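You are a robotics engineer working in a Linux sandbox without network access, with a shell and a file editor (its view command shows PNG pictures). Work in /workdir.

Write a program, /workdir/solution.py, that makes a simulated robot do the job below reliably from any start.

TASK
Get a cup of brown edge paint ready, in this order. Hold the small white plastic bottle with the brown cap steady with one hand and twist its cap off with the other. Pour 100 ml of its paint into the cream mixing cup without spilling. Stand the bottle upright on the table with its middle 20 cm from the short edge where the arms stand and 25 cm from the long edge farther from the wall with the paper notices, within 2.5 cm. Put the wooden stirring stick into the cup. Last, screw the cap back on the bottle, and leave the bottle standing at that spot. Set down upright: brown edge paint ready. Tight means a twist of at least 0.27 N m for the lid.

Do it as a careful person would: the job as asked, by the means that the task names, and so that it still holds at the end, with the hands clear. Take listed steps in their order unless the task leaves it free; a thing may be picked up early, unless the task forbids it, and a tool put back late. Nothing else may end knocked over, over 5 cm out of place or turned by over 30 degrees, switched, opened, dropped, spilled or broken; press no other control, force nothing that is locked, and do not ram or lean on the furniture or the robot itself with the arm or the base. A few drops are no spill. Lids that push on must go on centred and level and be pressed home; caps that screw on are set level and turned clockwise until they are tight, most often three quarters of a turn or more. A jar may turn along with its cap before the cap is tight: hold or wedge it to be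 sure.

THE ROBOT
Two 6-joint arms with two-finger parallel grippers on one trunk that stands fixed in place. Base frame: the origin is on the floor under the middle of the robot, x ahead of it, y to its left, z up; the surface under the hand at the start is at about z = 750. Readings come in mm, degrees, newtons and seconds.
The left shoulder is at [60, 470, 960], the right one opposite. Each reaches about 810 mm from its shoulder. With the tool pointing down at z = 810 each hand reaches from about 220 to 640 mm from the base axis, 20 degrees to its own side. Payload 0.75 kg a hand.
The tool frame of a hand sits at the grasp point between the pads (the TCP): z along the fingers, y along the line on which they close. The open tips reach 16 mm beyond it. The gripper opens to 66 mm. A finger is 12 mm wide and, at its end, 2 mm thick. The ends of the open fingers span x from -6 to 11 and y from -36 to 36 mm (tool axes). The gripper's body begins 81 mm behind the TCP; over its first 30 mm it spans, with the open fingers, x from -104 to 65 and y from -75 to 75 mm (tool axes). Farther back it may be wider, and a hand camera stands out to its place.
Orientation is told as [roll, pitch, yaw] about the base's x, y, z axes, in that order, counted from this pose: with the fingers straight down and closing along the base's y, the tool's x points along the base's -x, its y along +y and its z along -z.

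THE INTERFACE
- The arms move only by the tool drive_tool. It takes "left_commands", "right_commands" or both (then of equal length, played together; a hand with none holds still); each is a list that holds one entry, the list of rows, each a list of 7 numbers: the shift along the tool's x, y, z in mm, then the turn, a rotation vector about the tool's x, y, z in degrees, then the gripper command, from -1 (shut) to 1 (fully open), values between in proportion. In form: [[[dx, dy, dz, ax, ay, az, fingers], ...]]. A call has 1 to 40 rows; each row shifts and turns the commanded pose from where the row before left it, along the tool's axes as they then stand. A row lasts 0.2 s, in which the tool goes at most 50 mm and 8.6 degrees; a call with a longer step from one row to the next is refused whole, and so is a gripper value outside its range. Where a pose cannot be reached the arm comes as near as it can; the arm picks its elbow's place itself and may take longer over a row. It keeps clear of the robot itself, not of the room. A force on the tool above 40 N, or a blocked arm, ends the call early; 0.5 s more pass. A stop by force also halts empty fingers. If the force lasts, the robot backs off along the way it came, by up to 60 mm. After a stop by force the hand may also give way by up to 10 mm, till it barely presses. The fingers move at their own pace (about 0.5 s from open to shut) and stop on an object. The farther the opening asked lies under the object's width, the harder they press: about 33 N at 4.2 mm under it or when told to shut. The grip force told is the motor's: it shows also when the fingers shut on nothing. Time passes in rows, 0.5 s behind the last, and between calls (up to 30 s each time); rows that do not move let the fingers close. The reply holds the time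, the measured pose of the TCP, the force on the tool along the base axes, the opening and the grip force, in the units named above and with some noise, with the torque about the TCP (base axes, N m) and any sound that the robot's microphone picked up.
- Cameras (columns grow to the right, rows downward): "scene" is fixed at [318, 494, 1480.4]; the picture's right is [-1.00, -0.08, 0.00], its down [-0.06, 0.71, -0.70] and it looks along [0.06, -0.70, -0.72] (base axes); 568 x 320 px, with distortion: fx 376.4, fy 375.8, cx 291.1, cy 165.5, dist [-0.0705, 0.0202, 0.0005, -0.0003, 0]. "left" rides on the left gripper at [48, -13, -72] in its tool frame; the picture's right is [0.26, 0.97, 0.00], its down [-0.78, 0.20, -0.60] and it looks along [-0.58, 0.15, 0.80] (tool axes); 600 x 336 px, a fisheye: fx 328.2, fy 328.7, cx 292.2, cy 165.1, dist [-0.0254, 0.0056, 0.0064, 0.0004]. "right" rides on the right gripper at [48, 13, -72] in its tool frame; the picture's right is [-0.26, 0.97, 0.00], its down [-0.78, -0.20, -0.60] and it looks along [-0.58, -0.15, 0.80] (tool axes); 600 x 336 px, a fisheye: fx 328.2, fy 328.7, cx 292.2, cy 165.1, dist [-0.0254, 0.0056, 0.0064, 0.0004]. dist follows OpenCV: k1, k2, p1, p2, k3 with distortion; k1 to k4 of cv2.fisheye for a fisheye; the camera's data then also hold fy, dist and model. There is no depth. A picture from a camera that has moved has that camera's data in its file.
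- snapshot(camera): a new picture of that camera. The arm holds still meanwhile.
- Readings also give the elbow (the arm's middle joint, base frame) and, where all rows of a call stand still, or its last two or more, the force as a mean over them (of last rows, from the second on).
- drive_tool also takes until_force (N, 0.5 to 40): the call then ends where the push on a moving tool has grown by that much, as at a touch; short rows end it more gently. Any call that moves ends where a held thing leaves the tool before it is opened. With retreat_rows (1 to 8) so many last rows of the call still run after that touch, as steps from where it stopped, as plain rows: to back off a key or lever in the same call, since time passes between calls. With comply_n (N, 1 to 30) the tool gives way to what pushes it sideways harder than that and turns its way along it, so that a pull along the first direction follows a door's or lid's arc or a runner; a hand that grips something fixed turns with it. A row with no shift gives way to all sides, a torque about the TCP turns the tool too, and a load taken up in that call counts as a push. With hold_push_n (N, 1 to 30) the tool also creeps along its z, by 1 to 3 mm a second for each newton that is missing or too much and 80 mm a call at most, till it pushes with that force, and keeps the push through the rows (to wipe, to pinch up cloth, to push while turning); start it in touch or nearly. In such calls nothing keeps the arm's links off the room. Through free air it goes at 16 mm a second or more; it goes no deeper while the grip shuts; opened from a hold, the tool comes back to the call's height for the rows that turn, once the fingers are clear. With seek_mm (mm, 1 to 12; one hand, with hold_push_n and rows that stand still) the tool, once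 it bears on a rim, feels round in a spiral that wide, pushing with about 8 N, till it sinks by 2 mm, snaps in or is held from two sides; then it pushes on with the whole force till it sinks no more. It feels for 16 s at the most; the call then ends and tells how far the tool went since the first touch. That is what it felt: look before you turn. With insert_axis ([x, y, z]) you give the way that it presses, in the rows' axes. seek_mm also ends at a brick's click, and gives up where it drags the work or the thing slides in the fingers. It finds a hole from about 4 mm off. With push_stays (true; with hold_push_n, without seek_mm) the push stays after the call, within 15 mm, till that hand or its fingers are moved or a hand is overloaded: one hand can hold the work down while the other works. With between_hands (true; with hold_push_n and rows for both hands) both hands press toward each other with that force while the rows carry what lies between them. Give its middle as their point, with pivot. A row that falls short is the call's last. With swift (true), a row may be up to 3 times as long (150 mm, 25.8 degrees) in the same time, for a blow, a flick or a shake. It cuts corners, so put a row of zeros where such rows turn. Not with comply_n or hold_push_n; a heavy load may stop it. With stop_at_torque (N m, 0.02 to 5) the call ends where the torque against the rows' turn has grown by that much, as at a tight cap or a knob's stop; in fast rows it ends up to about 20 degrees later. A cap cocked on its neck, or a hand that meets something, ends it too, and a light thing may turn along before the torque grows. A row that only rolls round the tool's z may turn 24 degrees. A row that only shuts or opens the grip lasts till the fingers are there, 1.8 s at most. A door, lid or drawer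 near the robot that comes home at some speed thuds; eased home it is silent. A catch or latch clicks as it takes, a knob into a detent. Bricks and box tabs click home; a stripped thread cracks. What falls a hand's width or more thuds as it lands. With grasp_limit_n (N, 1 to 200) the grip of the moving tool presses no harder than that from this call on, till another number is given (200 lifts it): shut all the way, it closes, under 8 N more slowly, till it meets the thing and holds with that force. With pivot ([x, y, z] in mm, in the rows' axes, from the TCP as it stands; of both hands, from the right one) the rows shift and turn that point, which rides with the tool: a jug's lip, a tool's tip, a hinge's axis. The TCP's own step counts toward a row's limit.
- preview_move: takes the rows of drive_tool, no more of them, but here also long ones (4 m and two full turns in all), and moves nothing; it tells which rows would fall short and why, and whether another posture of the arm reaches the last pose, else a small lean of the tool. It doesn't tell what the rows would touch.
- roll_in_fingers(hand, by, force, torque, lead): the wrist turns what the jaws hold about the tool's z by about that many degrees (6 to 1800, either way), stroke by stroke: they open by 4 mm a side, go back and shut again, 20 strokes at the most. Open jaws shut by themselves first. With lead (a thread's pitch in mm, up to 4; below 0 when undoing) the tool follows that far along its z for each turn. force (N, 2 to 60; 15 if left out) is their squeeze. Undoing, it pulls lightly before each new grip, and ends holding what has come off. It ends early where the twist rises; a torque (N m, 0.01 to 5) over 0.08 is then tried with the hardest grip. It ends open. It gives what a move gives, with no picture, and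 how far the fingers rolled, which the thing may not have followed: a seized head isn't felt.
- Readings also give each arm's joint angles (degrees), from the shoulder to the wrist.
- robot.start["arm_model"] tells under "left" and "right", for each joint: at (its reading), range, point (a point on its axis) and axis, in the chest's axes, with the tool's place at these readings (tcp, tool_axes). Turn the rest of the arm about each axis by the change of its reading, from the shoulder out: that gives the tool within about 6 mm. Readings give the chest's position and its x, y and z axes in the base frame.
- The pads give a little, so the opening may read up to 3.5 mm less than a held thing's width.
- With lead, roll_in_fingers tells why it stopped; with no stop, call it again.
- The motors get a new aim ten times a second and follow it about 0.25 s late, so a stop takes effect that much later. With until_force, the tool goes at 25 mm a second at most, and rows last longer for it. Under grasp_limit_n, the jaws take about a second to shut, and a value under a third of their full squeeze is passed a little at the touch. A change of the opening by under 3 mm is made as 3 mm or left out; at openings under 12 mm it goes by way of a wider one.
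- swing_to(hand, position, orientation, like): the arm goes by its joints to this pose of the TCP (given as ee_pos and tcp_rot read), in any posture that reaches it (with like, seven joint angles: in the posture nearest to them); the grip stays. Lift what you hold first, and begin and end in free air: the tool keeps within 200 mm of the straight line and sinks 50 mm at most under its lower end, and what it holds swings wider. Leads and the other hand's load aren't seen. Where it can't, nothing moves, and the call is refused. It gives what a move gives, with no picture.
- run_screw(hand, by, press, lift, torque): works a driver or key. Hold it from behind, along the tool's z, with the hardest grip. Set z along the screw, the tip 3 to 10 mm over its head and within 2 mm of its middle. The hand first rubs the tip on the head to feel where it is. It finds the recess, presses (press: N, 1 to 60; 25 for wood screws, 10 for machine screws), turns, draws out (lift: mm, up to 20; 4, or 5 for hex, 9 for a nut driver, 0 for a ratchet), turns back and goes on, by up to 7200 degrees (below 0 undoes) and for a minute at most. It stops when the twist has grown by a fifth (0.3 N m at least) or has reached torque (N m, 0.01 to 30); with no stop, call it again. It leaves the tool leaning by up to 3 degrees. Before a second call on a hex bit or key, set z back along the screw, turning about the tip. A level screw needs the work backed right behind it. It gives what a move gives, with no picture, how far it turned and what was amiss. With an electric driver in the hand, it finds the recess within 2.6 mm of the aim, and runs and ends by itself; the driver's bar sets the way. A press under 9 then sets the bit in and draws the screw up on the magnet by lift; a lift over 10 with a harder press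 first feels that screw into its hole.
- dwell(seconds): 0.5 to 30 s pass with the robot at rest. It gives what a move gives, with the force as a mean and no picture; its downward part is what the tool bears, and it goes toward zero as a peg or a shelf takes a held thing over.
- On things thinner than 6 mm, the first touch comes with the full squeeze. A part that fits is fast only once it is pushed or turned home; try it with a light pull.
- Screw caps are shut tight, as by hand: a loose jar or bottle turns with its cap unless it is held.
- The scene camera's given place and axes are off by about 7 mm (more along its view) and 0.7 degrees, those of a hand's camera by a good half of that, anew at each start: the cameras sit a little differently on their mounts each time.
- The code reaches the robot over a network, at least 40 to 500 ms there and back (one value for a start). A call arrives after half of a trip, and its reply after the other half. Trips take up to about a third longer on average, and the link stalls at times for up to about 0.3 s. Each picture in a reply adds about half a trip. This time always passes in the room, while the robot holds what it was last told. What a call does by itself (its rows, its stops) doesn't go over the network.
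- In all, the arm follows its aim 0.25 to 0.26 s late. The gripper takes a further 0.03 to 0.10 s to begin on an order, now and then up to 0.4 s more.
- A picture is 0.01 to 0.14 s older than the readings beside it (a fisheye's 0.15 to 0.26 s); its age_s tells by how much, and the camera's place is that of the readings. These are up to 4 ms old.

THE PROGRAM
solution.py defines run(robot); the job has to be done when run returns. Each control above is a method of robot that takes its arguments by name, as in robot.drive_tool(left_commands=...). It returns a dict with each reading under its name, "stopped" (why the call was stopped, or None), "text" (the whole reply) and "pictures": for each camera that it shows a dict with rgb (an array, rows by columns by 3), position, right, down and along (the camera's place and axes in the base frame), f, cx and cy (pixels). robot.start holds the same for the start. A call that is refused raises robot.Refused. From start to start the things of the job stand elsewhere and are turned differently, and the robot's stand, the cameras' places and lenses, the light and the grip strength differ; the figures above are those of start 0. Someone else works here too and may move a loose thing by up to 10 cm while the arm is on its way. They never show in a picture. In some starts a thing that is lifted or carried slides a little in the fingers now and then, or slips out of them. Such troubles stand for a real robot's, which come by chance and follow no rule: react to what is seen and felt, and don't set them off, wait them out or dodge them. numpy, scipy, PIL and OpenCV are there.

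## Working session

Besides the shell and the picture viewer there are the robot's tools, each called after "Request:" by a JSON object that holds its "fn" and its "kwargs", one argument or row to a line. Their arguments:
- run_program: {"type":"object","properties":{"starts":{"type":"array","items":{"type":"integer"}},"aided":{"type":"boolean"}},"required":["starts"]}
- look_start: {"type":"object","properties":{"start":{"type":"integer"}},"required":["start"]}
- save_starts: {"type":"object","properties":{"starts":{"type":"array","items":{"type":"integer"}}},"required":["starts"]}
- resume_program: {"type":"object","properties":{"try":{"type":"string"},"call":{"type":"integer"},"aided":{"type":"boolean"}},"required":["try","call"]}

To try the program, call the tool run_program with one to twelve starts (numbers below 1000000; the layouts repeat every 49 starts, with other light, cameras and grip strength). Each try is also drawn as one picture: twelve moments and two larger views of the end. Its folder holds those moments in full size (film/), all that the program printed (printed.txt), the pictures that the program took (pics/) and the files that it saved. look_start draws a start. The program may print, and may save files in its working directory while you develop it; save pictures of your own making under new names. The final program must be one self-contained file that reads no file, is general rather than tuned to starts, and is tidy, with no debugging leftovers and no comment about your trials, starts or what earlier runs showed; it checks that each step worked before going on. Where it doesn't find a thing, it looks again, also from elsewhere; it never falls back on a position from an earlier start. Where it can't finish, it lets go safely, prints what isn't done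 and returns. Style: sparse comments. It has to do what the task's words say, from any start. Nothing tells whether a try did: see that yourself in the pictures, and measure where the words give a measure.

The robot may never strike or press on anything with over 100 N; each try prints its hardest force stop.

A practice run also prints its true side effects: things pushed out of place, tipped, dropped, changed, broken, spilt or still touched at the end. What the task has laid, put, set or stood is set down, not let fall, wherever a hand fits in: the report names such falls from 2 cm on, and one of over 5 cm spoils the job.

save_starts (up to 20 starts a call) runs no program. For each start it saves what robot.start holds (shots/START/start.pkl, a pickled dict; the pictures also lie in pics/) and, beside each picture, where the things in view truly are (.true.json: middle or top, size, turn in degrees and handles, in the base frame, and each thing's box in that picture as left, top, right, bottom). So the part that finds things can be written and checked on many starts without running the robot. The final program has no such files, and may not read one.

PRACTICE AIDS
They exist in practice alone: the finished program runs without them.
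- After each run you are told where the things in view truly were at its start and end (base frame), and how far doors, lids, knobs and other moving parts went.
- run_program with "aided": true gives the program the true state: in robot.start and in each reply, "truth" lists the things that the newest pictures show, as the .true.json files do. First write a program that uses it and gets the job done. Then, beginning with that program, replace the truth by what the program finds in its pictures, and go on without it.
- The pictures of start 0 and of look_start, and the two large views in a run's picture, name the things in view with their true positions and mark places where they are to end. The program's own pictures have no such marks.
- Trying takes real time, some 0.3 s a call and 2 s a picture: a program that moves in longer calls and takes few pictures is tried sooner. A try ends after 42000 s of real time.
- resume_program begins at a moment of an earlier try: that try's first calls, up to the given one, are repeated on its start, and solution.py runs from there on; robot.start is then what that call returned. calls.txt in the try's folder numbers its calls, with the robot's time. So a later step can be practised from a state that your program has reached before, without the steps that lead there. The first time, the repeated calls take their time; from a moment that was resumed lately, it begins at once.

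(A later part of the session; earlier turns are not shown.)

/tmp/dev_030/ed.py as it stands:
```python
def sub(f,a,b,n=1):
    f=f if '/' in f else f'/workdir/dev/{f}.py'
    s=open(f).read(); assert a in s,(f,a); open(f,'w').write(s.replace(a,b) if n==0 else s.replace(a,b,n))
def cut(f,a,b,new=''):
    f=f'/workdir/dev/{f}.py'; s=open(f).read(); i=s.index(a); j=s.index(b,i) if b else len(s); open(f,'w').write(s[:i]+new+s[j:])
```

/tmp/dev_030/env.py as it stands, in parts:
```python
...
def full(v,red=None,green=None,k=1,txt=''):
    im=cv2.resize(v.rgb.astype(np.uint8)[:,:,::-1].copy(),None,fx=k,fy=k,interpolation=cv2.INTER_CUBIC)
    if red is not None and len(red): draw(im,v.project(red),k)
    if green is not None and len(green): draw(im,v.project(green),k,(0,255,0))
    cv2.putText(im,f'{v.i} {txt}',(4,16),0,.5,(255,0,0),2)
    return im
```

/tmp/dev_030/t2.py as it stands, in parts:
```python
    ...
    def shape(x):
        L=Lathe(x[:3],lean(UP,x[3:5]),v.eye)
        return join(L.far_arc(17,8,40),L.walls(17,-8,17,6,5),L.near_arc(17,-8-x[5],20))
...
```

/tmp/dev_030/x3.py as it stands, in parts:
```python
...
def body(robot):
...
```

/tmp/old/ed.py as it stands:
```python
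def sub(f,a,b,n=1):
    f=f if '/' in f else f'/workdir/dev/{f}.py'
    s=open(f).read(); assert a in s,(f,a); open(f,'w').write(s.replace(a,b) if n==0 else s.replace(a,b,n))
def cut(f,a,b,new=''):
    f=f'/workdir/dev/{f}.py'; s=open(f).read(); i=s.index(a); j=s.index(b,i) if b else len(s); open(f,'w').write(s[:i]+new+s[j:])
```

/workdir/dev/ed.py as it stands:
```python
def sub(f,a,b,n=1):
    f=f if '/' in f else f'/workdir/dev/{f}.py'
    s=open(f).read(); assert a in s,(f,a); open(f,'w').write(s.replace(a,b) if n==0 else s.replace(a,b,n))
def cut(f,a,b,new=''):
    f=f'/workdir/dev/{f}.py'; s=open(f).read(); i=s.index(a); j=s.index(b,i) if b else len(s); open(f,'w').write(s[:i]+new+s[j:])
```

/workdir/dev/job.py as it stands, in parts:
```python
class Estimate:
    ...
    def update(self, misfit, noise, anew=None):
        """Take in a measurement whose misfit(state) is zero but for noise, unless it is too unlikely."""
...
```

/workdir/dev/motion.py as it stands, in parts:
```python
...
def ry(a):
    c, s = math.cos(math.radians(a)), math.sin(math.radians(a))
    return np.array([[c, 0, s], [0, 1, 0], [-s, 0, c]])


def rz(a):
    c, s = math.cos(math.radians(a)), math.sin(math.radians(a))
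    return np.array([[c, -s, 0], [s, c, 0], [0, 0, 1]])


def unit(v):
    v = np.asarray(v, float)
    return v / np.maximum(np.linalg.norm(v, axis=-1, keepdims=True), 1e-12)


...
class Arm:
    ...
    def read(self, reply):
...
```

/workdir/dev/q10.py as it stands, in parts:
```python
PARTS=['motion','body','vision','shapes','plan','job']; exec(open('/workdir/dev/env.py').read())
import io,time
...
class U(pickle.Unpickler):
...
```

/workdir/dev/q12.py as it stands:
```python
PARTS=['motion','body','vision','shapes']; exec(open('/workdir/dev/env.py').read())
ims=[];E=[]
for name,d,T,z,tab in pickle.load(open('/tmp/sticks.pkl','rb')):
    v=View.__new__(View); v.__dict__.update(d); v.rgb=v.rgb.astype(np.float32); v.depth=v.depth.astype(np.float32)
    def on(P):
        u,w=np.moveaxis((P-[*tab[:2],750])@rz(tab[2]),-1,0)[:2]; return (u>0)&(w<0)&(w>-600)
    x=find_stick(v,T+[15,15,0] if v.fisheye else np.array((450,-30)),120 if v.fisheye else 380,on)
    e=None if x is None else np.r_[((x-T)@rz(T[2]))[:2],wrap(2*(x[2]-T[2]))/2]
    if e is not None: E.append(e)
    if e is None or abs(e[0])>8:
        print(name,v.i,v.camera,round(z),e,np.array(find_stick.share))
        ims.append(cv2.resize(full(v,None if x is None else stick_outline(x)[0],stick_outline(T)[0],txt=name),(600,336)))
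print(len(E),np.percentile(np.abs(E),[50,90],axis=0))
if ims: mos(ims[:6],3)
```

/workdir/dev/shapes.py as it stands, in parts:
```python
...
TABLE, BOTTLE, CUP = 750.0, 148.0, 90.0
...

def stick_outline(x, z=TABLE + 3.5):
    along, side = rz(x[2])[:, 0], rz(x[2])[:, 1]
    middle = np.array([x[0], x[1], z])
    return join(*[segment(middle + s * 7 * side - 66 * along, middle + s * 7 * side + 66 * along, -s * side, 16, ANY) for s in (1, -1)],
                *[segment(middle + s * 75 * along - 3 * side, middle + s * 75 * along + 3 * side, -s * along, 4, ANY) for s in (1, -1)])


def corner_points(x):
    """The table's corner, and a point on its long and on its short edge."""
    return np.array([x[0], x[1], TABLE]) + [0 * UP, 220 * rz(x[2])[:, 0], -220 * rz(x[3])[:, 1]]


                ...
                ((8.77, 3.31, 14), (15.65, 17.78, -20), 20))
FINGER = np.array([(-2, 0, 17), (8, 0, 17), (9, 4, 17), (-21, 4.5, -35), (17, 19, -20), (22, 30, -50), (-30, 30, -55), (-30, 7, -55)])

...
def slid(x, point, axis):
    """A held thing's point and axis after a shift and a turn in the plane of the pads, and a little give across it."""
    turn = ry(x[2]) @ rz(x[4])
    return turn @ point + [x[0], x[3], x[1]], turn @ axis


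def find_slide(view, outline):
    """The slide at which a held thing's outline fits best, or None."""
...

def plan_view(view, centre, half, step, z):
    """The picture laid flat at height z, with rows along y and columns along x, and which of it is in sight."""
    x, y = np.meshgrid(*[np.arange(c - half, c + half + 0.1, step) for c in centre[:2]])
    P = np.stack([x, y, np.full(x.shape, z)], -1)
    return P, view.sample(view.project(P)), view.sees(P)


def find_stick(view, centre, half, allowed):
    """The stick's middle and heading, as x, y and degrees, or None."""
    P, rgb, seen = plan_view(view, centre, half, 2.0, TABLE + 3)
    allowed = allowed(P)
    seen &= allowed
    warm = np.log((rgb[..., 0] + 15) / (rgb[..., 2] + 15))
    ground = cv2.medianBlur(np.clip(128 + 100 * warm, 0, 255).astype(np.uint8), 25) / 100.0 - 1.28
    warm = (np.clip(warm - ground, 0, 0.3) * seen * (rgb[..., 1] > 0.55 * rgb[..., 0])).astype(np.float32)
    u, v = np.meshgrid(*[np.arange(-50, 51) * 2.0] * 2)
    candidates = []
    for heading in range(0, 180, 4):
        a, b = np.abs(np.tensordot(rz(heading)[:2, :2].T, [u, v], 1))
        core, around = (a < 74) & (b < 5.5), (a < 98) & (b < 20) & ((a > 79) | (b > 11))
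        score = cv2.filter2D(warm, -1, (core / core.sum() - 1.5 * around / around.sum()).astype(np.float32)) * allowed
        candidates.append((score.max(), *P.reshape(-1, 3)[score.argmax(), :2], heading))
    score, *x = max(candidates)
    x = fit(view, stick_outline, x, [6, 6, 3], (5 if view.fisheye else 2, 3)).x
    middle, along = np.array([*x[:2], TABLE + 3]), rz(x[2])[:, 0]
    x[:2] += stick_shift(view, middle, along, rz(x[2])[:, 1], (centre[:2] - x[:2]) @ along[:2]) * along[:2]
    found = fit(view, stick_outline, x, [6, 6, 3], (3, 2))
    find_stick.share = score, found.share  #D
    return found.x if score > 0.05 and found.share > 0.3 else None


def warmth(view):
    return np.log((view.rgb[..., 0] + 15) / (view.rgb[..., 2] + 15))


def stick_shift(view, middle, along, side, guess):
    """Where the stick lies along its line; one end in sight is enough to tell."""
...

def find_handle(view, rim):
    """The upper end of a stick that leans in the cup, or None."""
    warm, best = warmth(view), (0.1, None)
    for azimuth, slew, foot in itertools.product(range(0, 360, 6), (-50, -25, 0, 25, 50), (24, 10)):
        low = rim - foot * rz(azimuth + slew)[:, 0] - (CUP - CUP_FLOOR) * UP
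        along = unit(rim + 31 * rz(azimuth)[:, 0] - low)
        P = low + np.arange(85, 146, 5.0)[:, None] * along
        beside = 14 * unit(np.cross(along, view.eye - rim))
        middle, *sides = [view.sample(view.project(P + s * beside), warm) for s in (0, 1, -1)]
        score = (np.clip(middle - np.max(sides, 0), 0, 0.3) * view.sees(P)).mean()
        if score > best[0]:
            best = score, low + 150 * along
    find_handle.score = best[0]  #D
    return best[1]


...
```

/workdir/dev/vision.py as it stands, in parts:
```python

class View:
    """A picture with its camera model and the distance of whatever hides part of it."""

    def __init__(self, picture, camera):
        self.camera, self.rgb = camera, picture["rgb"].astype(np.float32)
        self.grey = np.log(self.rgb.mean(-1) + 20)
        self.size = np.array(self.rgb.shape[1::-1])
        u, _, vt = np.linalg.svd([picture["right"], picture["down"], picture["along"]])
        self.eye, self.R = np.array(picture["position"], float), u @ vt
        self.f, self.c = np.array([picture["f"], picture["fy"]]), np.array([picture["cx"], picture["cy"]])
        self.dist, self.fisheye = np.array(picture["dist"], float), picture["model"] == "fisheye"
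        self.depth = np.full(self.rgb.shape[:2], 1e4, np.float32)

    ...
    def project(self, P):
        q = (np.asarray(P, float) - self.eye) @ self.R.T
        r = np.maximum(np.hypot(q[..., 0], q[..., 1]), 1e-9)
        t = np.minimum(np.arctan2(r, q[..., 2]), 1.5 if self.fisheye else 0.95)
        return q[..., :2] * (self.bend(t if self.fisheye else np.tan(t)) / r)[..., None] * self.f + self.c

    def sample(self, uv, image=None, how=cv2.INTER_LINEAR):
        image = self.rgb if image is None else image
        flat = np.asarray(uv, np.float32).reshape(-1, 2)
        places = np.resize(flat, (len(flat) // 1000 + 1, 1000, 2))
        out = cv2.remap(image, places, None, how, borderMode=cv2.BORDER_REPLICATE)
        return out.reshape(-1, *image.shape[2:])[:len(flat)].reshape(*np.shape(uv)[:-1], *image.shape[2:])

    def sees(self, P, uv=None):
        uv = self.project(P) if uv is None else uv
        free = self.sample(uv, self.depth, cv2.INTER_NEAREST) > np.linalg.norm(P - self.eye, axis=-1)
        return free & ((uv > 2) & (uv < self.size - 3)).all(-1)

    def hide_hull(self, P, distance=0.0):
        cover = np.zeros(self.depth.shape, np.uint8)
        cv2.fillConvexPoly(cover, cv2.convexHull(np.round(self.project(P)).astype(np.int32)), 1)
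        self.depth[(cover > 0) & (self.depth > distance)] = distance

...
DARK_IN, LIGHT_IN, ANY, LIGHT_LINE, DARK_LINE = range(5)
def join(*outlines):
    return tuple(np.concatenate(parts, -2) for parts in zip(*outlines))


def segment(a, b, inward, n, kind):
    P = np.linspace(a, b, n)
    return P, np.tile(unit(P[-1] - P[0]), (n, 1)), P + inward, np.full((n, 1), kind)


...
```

View /workdir/view/a.png

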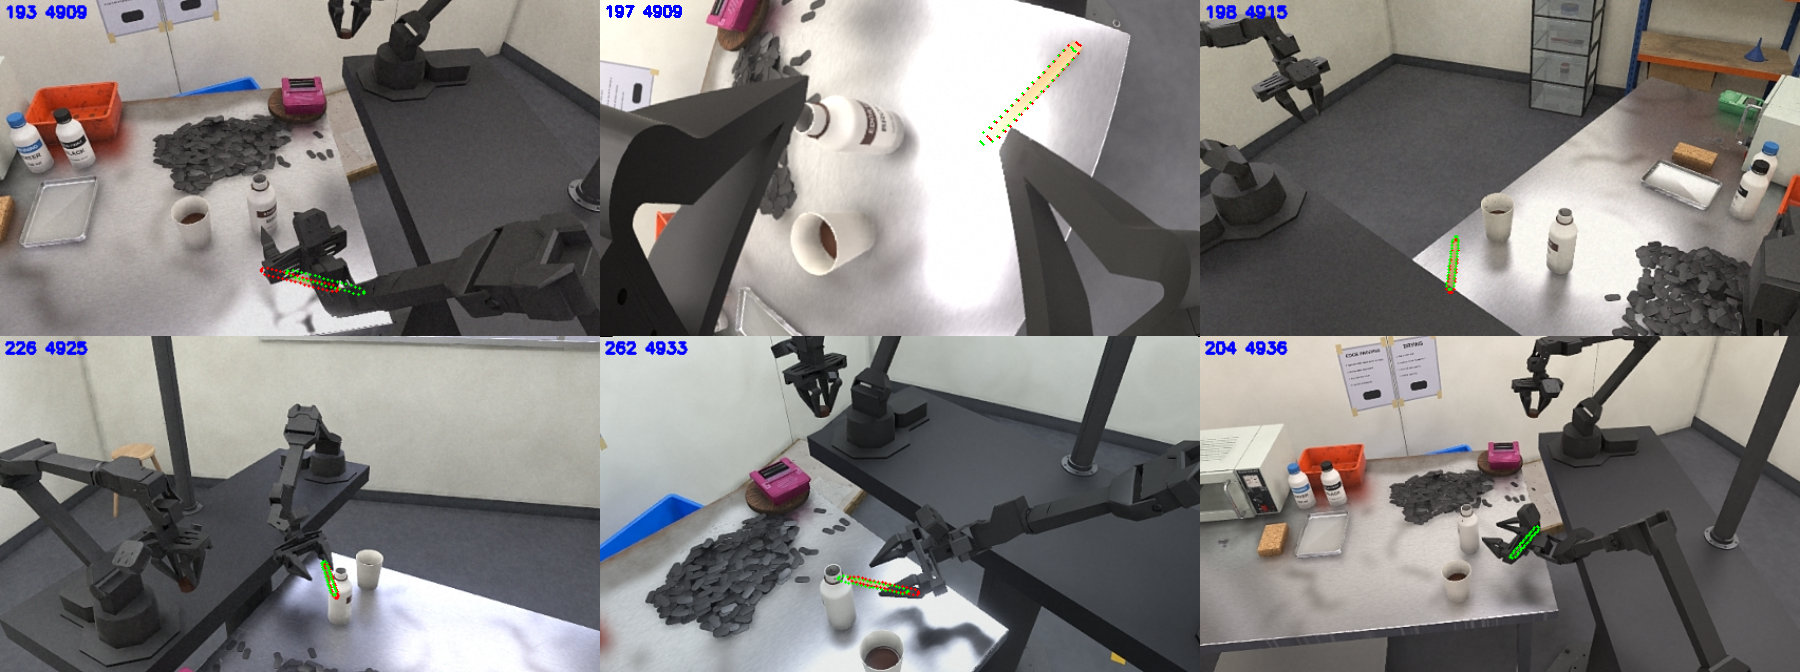

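```bash
cd /workdir; cat > /tmp/e5.py <<'EOF'
import sys; sys.path.insert(0,'/workdir/dev')
from ed import *
cut('shapes','def stick_outline(','def corner_points(','''def slat_outline(middle, along, side):
    return join(*[segment(middle + s * 7 * side - 66 * along, middle + s * 7 * side + 66 * along, -s * side, 16, ANY) for s in (1, -1)],
                *[segment(middle + s * 75 * along - 3 * side, middle + s * 75 * along + 3 * side, -s * along, 4, ANY) for s in (1, -1)])


def stick_outline(x):
    return slat_outline(np.array([x[0], x[1], TABLE + 3.5]), *rz(x[2]).T[:2])


''')
sub('shapes','''def plan_view(''','''def held_stick_outline(tip, along):
    return slat_outline(tip - 75 * along, along, unit(np.cross(along, np.cross([0, 1, 0], along))))


def plan_view(''')
EOF
python /tmp/e5.py
cat > dev/q13.py <<'EOF'
src=open('/workdir/dev/q10.py').read().split("def held")[0]; exec(src)
ims=[]
for name,d,R,c,t,w in pickle.load(open('/tmp/held_stick.pkl','rb')):
    run=sorted(glob.glob(f'/workdir/runs/03[02]_start{name}'))[-1]
    st=U(io.BytesIO(list(pickle.load(open(run+'/marks.pkl','rb')).values())[-1])).load()[1][0]
    if 'tip' not in st: continue
    v=View.__new__(View); v.__dict__.update(d); v.rgb=v.rgb.astype(np.float32); v.depth=np.full(v.rgb.shape[:2],1e4,np.float32)
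    for side in (1,-1): v.hide_hull((FINGER+[0,w/2,0])*[1,side,1],110)
    tip,al=st['tip'],st['along']; t0=time.time()
    ol=lambda x: held_stick_outline(*slid(x,tip,al))
    x=find_slide(v,ol); L=find_slide.last; T,A=slid(L[0],tip,al)
    print(name,v.i,'true',c.round(),t['tilt'],'| model',(tip-75*al).round(),round(math.degrees(math.asin(-(R@al)[2]))),'| fit',(T-75*A).round(),round(math.degrees(math.asin(-(R@A)[2]))),L[0].round(1),round(L[1],2),round(time.time()-t0,1))
    ims.append(full(v,ol(L[0])[0],txt=name))
mos(ims[-18::2],3)
EOF
python dev/q13.py
```

```text
10036 218 true [-42.  -0.  41.] 94 | model [-42.   1.  43.] 82 | fit [-34.   3.  48.] 75 [ 2.6 -0.7  7.1 -0.6 -3.2] 0.83 0.3
10036 225 true [-42.  -1.  41.] 94 | model [-42.   1.  43.] 82 | fit [-36.   2.  46.] 78 [ 2.4 -0.9  4.4 -0.8 -2.1] 0.85 0.3
2042 308 true [-15.   4.  35.] 84 | model [-42.   1.  44.] 82 | fit [-41.   2.  47.] 82 [-1.1  1.9  2.7 -0.4 -1.4] 0.75 0.3
2042 316 true [-15.   4.  36.] 84 | model [-42.   1.  44.] 82 | fit [-38.   2.  47.] 83 [ 0.6  0.9  3.6 -0.4 -1.7] 0.75 0.3
3058 249 true [-56.   4.  19.] 84 | model [-49.  -2.  15.] 82 | fit [-49.  -0.  15.] 81 [ 0.1  1.2 -0.8  2.7  0.9] 0.8 0.3
3058 253 true [-55.   4.  19.] 84 | model [-49.  -2.  15.] 82 | fit [-48.   1.  21.] 86 [-1.8 -1.4  9.5  2.  -1.9] 0.8 0.3
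4007 210 true [-46.  -1.  34.] 82 | model [-46.   3.  29.] 82 | fit [-45.   2.  39.] 90 [-3.7  3.8  8.3 -1.2  0.1] 0.87 0.3
4007 213 true [-46.  -1.  35.] 82 | model [-46.   3.  29.] 82 | fit [-46.   2.  37.] 89 [-3.5  2.9  6.8 -1.3  0.4] 0.85 0.3
5019 230 true [-47.  -4.  39.] 91 | model [-46.   2.  30.] 81 | fit [-43.   3.  43.] 77 [-4.6  3.8 12.7 -0.6 -1.4] 0.81 0.3
5019 233 true [-48.  -4.  39.] 92 | model [-46.   2.  30.] 82 | fit [-45.   2.  41.] 79 [-5.   4.2 10.1 -0.8 -1.1] 0.78 0.3
6073 202 true [-40.  -0.  51.] 94 | model [-43.   0.  44.] 81 | fit [-44.   0.  44.] 81 [-0.3  1.  -0.9 -0.1 -0.2] 0.89 0.3
6073 205 true [-40.  -1.  51.] 95 | model [-43.   0.  44.] 82 | fit [-42.   1.  45.] 81 [ 0.1  0.1  0.9 -0.  -0.5] 0.78 0.3
7011 195 true [-46.   3.  23.] 96 | model [-50.  -1.  15.] 82 | fit [-47.  -0.  26.] 83 [-1.5  2.1 11.2  0.7  0.1] 0.82 0.3
7011 198 true [-47.   2.  23.] 95 | model [-50.  -1.  15.] 82 | fit [-46.   0.  26.] 82 [-0.2  1.4 12.   0.6 -0.3] 0.71 0.3
8029 230 true [ 5. -2. 10.] 92 | model [-46.   7.  29.] 82 | fit [-31.   7.  53.] 82 [17.4 26.7 -3.7  0.3  0.6] 0.85 0.3
8029 238 true [ 6. -2. 10.] 92 | model [-46.   7.  29.] 82 | fit [-49.   7.  28.] 81 [-0.2  3.7 -5.5  0.2  0.6] 0.67 0.3
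9056 197 true [-48.  -3.  13.] 92 | model [-49.  -2.  15.] 81 | fit [-49.   1.  21.] 78 [-1.3  1.1  6.5  2.9 -0.6] 0.87 0.3
9056 200 true [-48.  -4.  12.] 92 | model [-49.  -2.  15.] 82 | fit [-47.  -1.  13.] 79 [ 0.5 -5.8  5.3  1.1 -0.7] 0.76 0.3
4909 226 true [-44.   4.  35.] 89 | model [-46.   1.  29.] 82 | fit [-41.   1.  31.] 82 [ 0.7 -2.5  6.4 -1.3 -0.7] 0.78 0.3
4909 234 true [-45.   3.  35.] 89 | model [-46.   1.  29.] 82 | fit [-39.   3.  39.] 78 [-0.1  1.9 12.  -0.2 -2.8] 0.76 0.3
4912 245 true [-49.  -0.  14.] 82 | model [-48.  -2.  15.] 82 | fit [-48.   0.  16.] 84 [-0.6 -1.7  3.4  1.5 -0.6] 0.92 0.3
4912 250 true [-48.   1.  14.] 83 | model [-48.  -2.  15.] 82 | fit [-49.   0.  14.] 82 [-0.5 -0.3 -0.3  1.8 -0.3] 0.75 0.3
4915 225 true [-51.  -8.  16.] 85 | model [-49.  -2.  15.] 82 | fit [-52.  -0.  15.] 82 [-2.4  0.9 -1.1  2.2  0.7] 0.94 0.3
4915 232 true [-50.  -7.  16.] 85 | model [-49.  -2.  15.] 82 | fit [-34.   0.  16.] 82 [14.4  0.2  1.1  2.2  0.1] 0.83 0.3
4925 271 true [-47.   1.  16.] 89 | model [-47.  -0.  15.] 82 | fit [-47.  -0.  18.] 84 [-0.7 -0.   3.4  0.1  0.2] 0.84 0.3
4925 274 true [-47.   1.  16.] 89 | model [-47.  -0.  15.] 81 | fit [-47.  -1.  14.] 82 [-0.3  0.2 -0.9  0.1  0.9] 0.74 0.3
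4928 319 true [-47.   5.  22.] 95 | model [-48.   1.  15.] 82 | fit [-49.   0.  19.] 82 [-2.4  2.4  2.8 -0.8  0.5] 0.9 0.3
4928 322 true [-47.   4.  22.] 96 | model [-48.   1.  15.] 82 | fit [-49.  -0.  16.] 83 [-1.7  0.6  0.8 -1.2  0.7] 0.78 0.3
4933 290 true [ 2.  3. 24.] 84 | model [-41.  -5.  43.] 82 | fit [-42.  -1.  43.] 80 [-8.4 -5.9  9.9  1.8 -3.4] 0.79 0.3
4933 295 true [ 1.  3. 25.] 84 | model [-41.  -5.  43.] 82 | fit [-39.  -2.  35.] 78 [ -7.2 -15.8  12.2  -0.3  -4.5] 0.77 0.3
4944 218 true [-50.  -3.  34.] 83 | model [-48.  -3.  29.] 82 | fit [-41.   0.  28.] 82 [ 0.3 -9.7 10.5  1.1 -2.5] 0.79 0.3
4944 222 true [-48.  -3.  34.] 83 | model [-48.  -3.  29.] 82 | fit [-43.  -1.  21.] 84 [  2.7 -12.1   4.6   0.6  -1.4] 0.77 0.3
```

View /workdir/view/a.png

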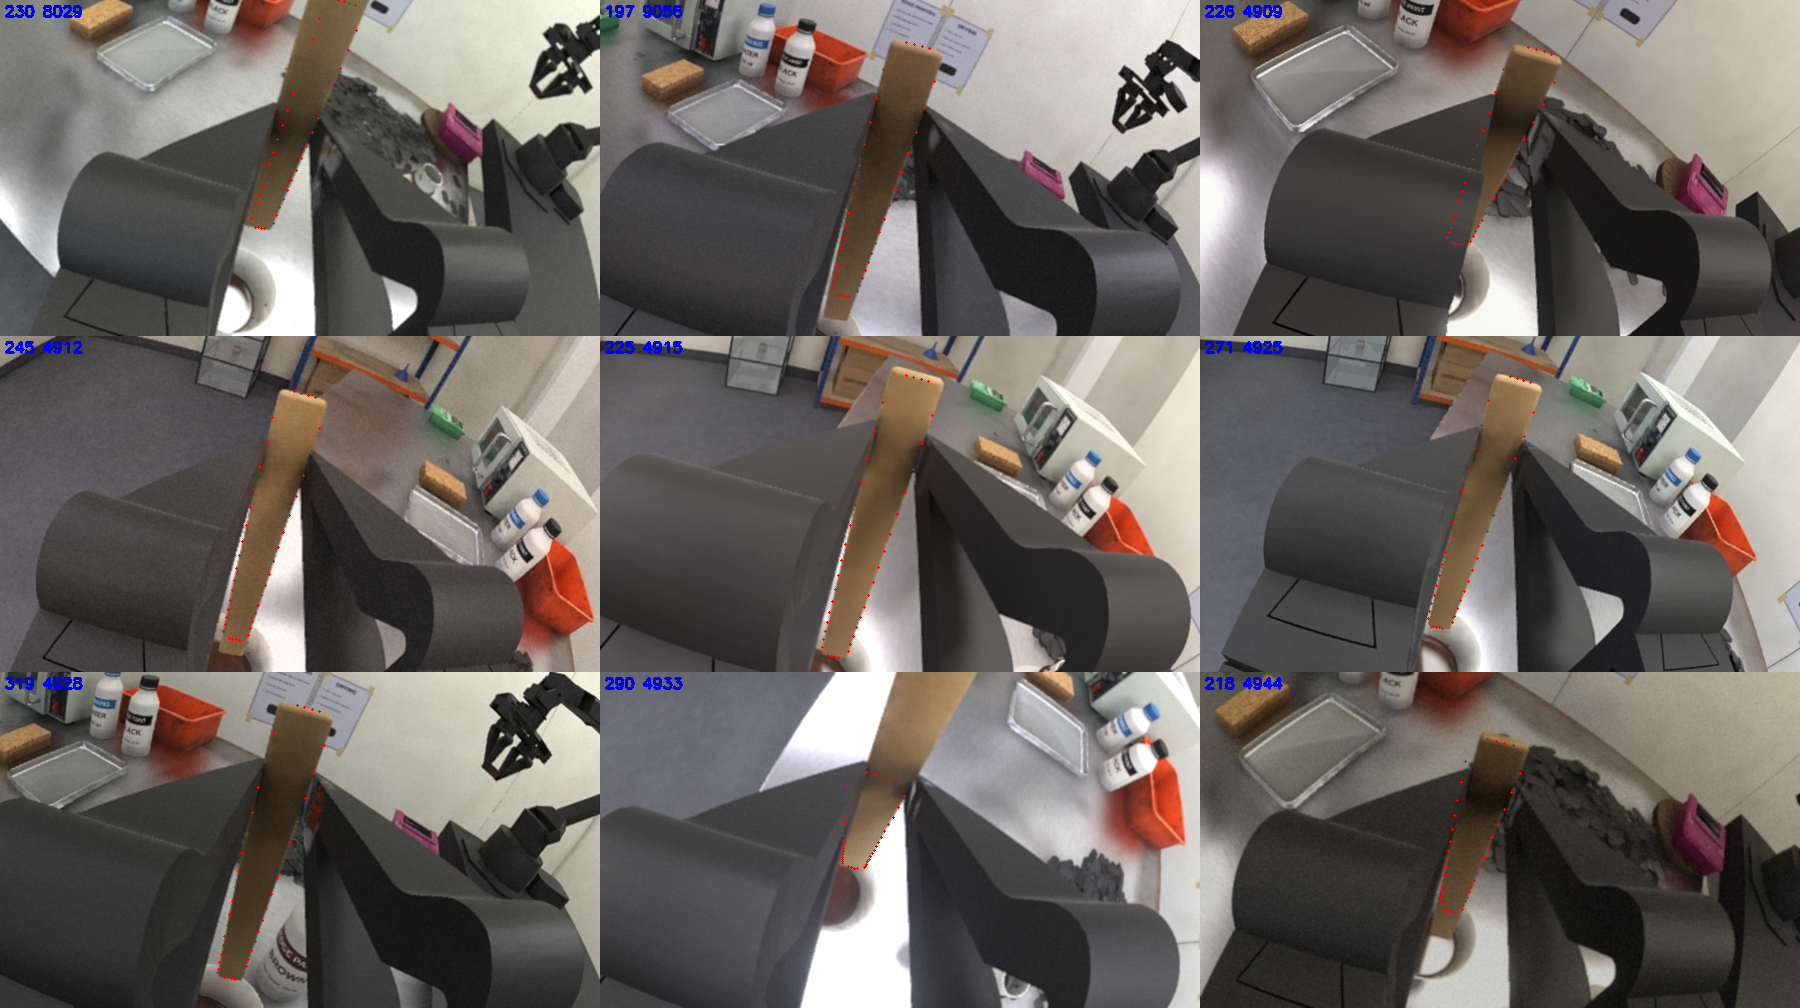

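```bash
cd /workdir; cat > /tmp/e6.py <<'EOF'
import sys; sys.path.insert(0,'/workdir/dev')
from ed import *
cut('shapes','def slat_outline(','def corner_points(','''def stick_outline(x, z=TABLE + 3.5):
    along, side = rz(x[2])[:, 0], rz(x[2])[:, 1]
    middle = np.array([x[0], x[1], z])
    return join(*[segment(middle + s * 7 * side - 66 * along, middle + s * 7 * side + 66 * along, -s * side, 16, ANY) for s in (1, -1)],
                *[segment(middle + s * 75 * along - 3 * side, middle + s * 75 * along + 3 * side, -s * along, 4, ANY) for s in (1, -1)])


''')
cut('shapes','def held_stick_outline(','def plan_view(')
cut('shapes','def warmth(','def find_handle(','''def stick_shift(view, middle, along, side, guess=0.0):
    """How well the stick shows along a line, and where on it; one end in sight is enough to tell."""
    t = np.arange(-180, 181, 2.0)
    P = middle + t[:, None] * along
    centre, *sides = [view.sample(view.project(P + s * side), view.warmth) for s in (0, 13, -13)]
    seen, excess = view.sees(P), centre - np.mean(sides, 0)
    typical = np.percentile(np.r_[excess[seen & (np.abs(t) < 75)], 0], 75)
    evidence = np.clip(excess / max(0.25 * typical, 0.03) - 1, -1, 1) * seen
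    shifts = t[40:-40]
    off = np.abs(t - shifts[:, None])
    score = (off < 75) @ evidence - ((off > 75) & (off < 100)) @ np.maximum(evidence, 0) - 0.04 * np.abs(shifts - guess)
    return score.max(), shifts[score.argmax()]


def find_held_stick(view, tip, along):
    """The held stick's far end and direction in the tool frame; it may have slid and turned where it is pinched."""
    pinch, choices = tip + along * ((FINGERTIP - tip) @ along), []
    for turn, give in itertools.product(range(-20, 21, 2), range(-6, 7, 2)):
        way = ry(turn) @ unit(along + [0, math.radians(give), 0])
        middle = pinch + way * ((tip - pinch) @ along - 75)
        score, shift = stick_shift(view, middle, way, np.array([0, 1, 0]))
        choices.append((score - 0.15 * abs(turn) - 0.3 * abs(give), middle + (75 + shift) * way, way))
    score, *found = max(choices, key=lambda choice: choice[0])
    find_held_stick.score = score  #D
    return found if score > 20 else (tip, along)


''')
sub('shapes','(centre[:2] - x[:2]) @ along[:2]) * along[:2]','(centre[:2] - x[:2]) @ along[:2])[1] * along[:2]')
sub('shapes','warm, best = warmth(view), (0.1, None)','best = 0.1, None')
sub('shapes','view.project(P + s * beside), warm)','view.project(P + s * beside), view.warmth)')
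sub('shapes','FINGER = np','FINGERTIP = np.array([3.0, 0, 14])\nFINGER = np')
sub('body','''        self.size =''','''        self.warmth = cv2.GaussianBlur(np.log((self.rgb[..., 0] + 15) / (self.rgb[..., 2] + 15)), (0, 0), 0.7)
        self.size =''') if 'class View' in open('/workdir/dev/body.py').read() else sub('vision','''        self.size =''','''        self.warmth = cv2.GaussianBlur(np.log((self.rgb[..., 0] + 15) / (self.rgb[..., 2] + 15)), (0, 0), 0.7)
        self.size =''')
W="v.warmth=cv2.GaussianBlur(np.log((v.rgb[..., 0] + 15) / (v.rgb[..., 2] + 15)), (0, 0), 0.7)"
sub('q12',"v.depth=v.depth.astype(np.float32)","v.depth=v.depth.astype(np.float32); "+W)
cut('q13','    ol=lambda',None,'''    %s
    T,A=find_held_stick(v,tip,al); G=tip+al*((FINGERTIP-tip)@al); ang=lambda d:round(math.degrees(math.atan2(d[2],-d[0])))
    print(name,v.i,'true',c.round(),ang(c-G),'| model',(tip-75*al).round(),ang(al),'| fit',(T-75*A).round(),ang(A),round(find_held_stick.score),round(time.time()-t0,1))
    ims.append(full(v,np.linspace(T,T-150*A,16),txt=name))
mos(ims[-18::2],3)
'''%W)
EOF
python /tmp/e6.py; python dev/q12.py; python dev/q13.py | awk 'NR%2==1'
```

```text
4909 193 scene 852 [-48.64  -9.99   0.54] [0.06 0.41]
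4909 197 left 1030 [ 9.6  -1.36  0.98] [0.25 0.94]
4915 198 scene 1008 [8.49 1.09 0.37] [0.28 0.95]
4925 226 scene 849 [-15.43  -3.08   0.24] [0.13 0.59]
4933 262 scene 852 [22.37  3.19 -1.22] [0.17 0.75]
4936 204 scene 852 None [0.01 0.5 ]
39 [[2.89 2.96 0.52]
 [8.71 4.18 1.2 ]]
10036 218 true [-42.  -0.  41.] 28 | model [-42.   1.  43.] 30 | fit [-41.   1.  42.] 30 74 0.0
2042 308 true [-15.   4.  35.] 45 | model [-42.   1.  44.] 31 | fit [-23.  -1.  27.] 21 71 0.0
3058 249 true [-56.   4.  19.] 4 | model [-49.  -2.  15.] 0 | fit [-37.   0.  15.] 0 71 0.0
4007 210 true [-46.  -1.  34.] 21 | model [-46.   3.  29.] 15 | fit [-52.   1.  17.] 1 71 0.0
5019 230 true [-47.  -4.  39.] 24 | model [-46.   2.  30.] 16 | fit [-46.   4.  35.] 22 72 0.0
6073 202 true [-40.  -0.  51.] 38 | model [-43.   0.  44.] 30 | fit [-43.   2.  44.] 30 71 0.0
7011 195 true [-46.   3.  23.] 10 | model [-50.  -1.  15.] 0 | fit [-38.   2.  25.] 14 70 0.1
8029 230 true [ 5. -2. 10.] -109 | model [-46.   7.  29.] 15 | fit [-82.  11.  67.] 31 69 0.1
9056 197 true [-48.  -3.  13.] -2 | model [-49.  -2.  15.] 0 | fit [-63.  -2.  17.] 2 71 0.0
4909 226 true [-44.   4.  35.] 23 | model [-46.   1.  29.] 15 | fit [-34.   4.  40.] 33 68 0.0
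4912 245 true [-49.  -0.  14.] 0 | model [-48.  -2.  15.] 0 | fit [-46.  -2.   8.] -8 72 0.0
4915 225 true [-51.  -8.  16.] 1 | model [-49.  -2.  15.] 0 | fit [-51.  -2.  11.] -4 74 0.1
4925 271 true [-47.   1.  16.] 2 | model [-47.  -0.  15.] 0 | fit [-47.   2.  18.] 4 72 0.0
4928 319 true [-47.   5.  22.] 8 | model [-48.   1.  15.] 0 | fit [-49.   1.  18.] 4 73 0.0
4933 290 true [ 2.  3. 24.] 77 | model [-41.  -5.  43.] 30 | fit [-36.  -1.  46.] 36 69 0.0
4944 218 true [-50.  -3.  34.] 19 | model [-48.  -3.  29.] 15 | fit [-50.  -3.  30.] 15 75 0.0
```

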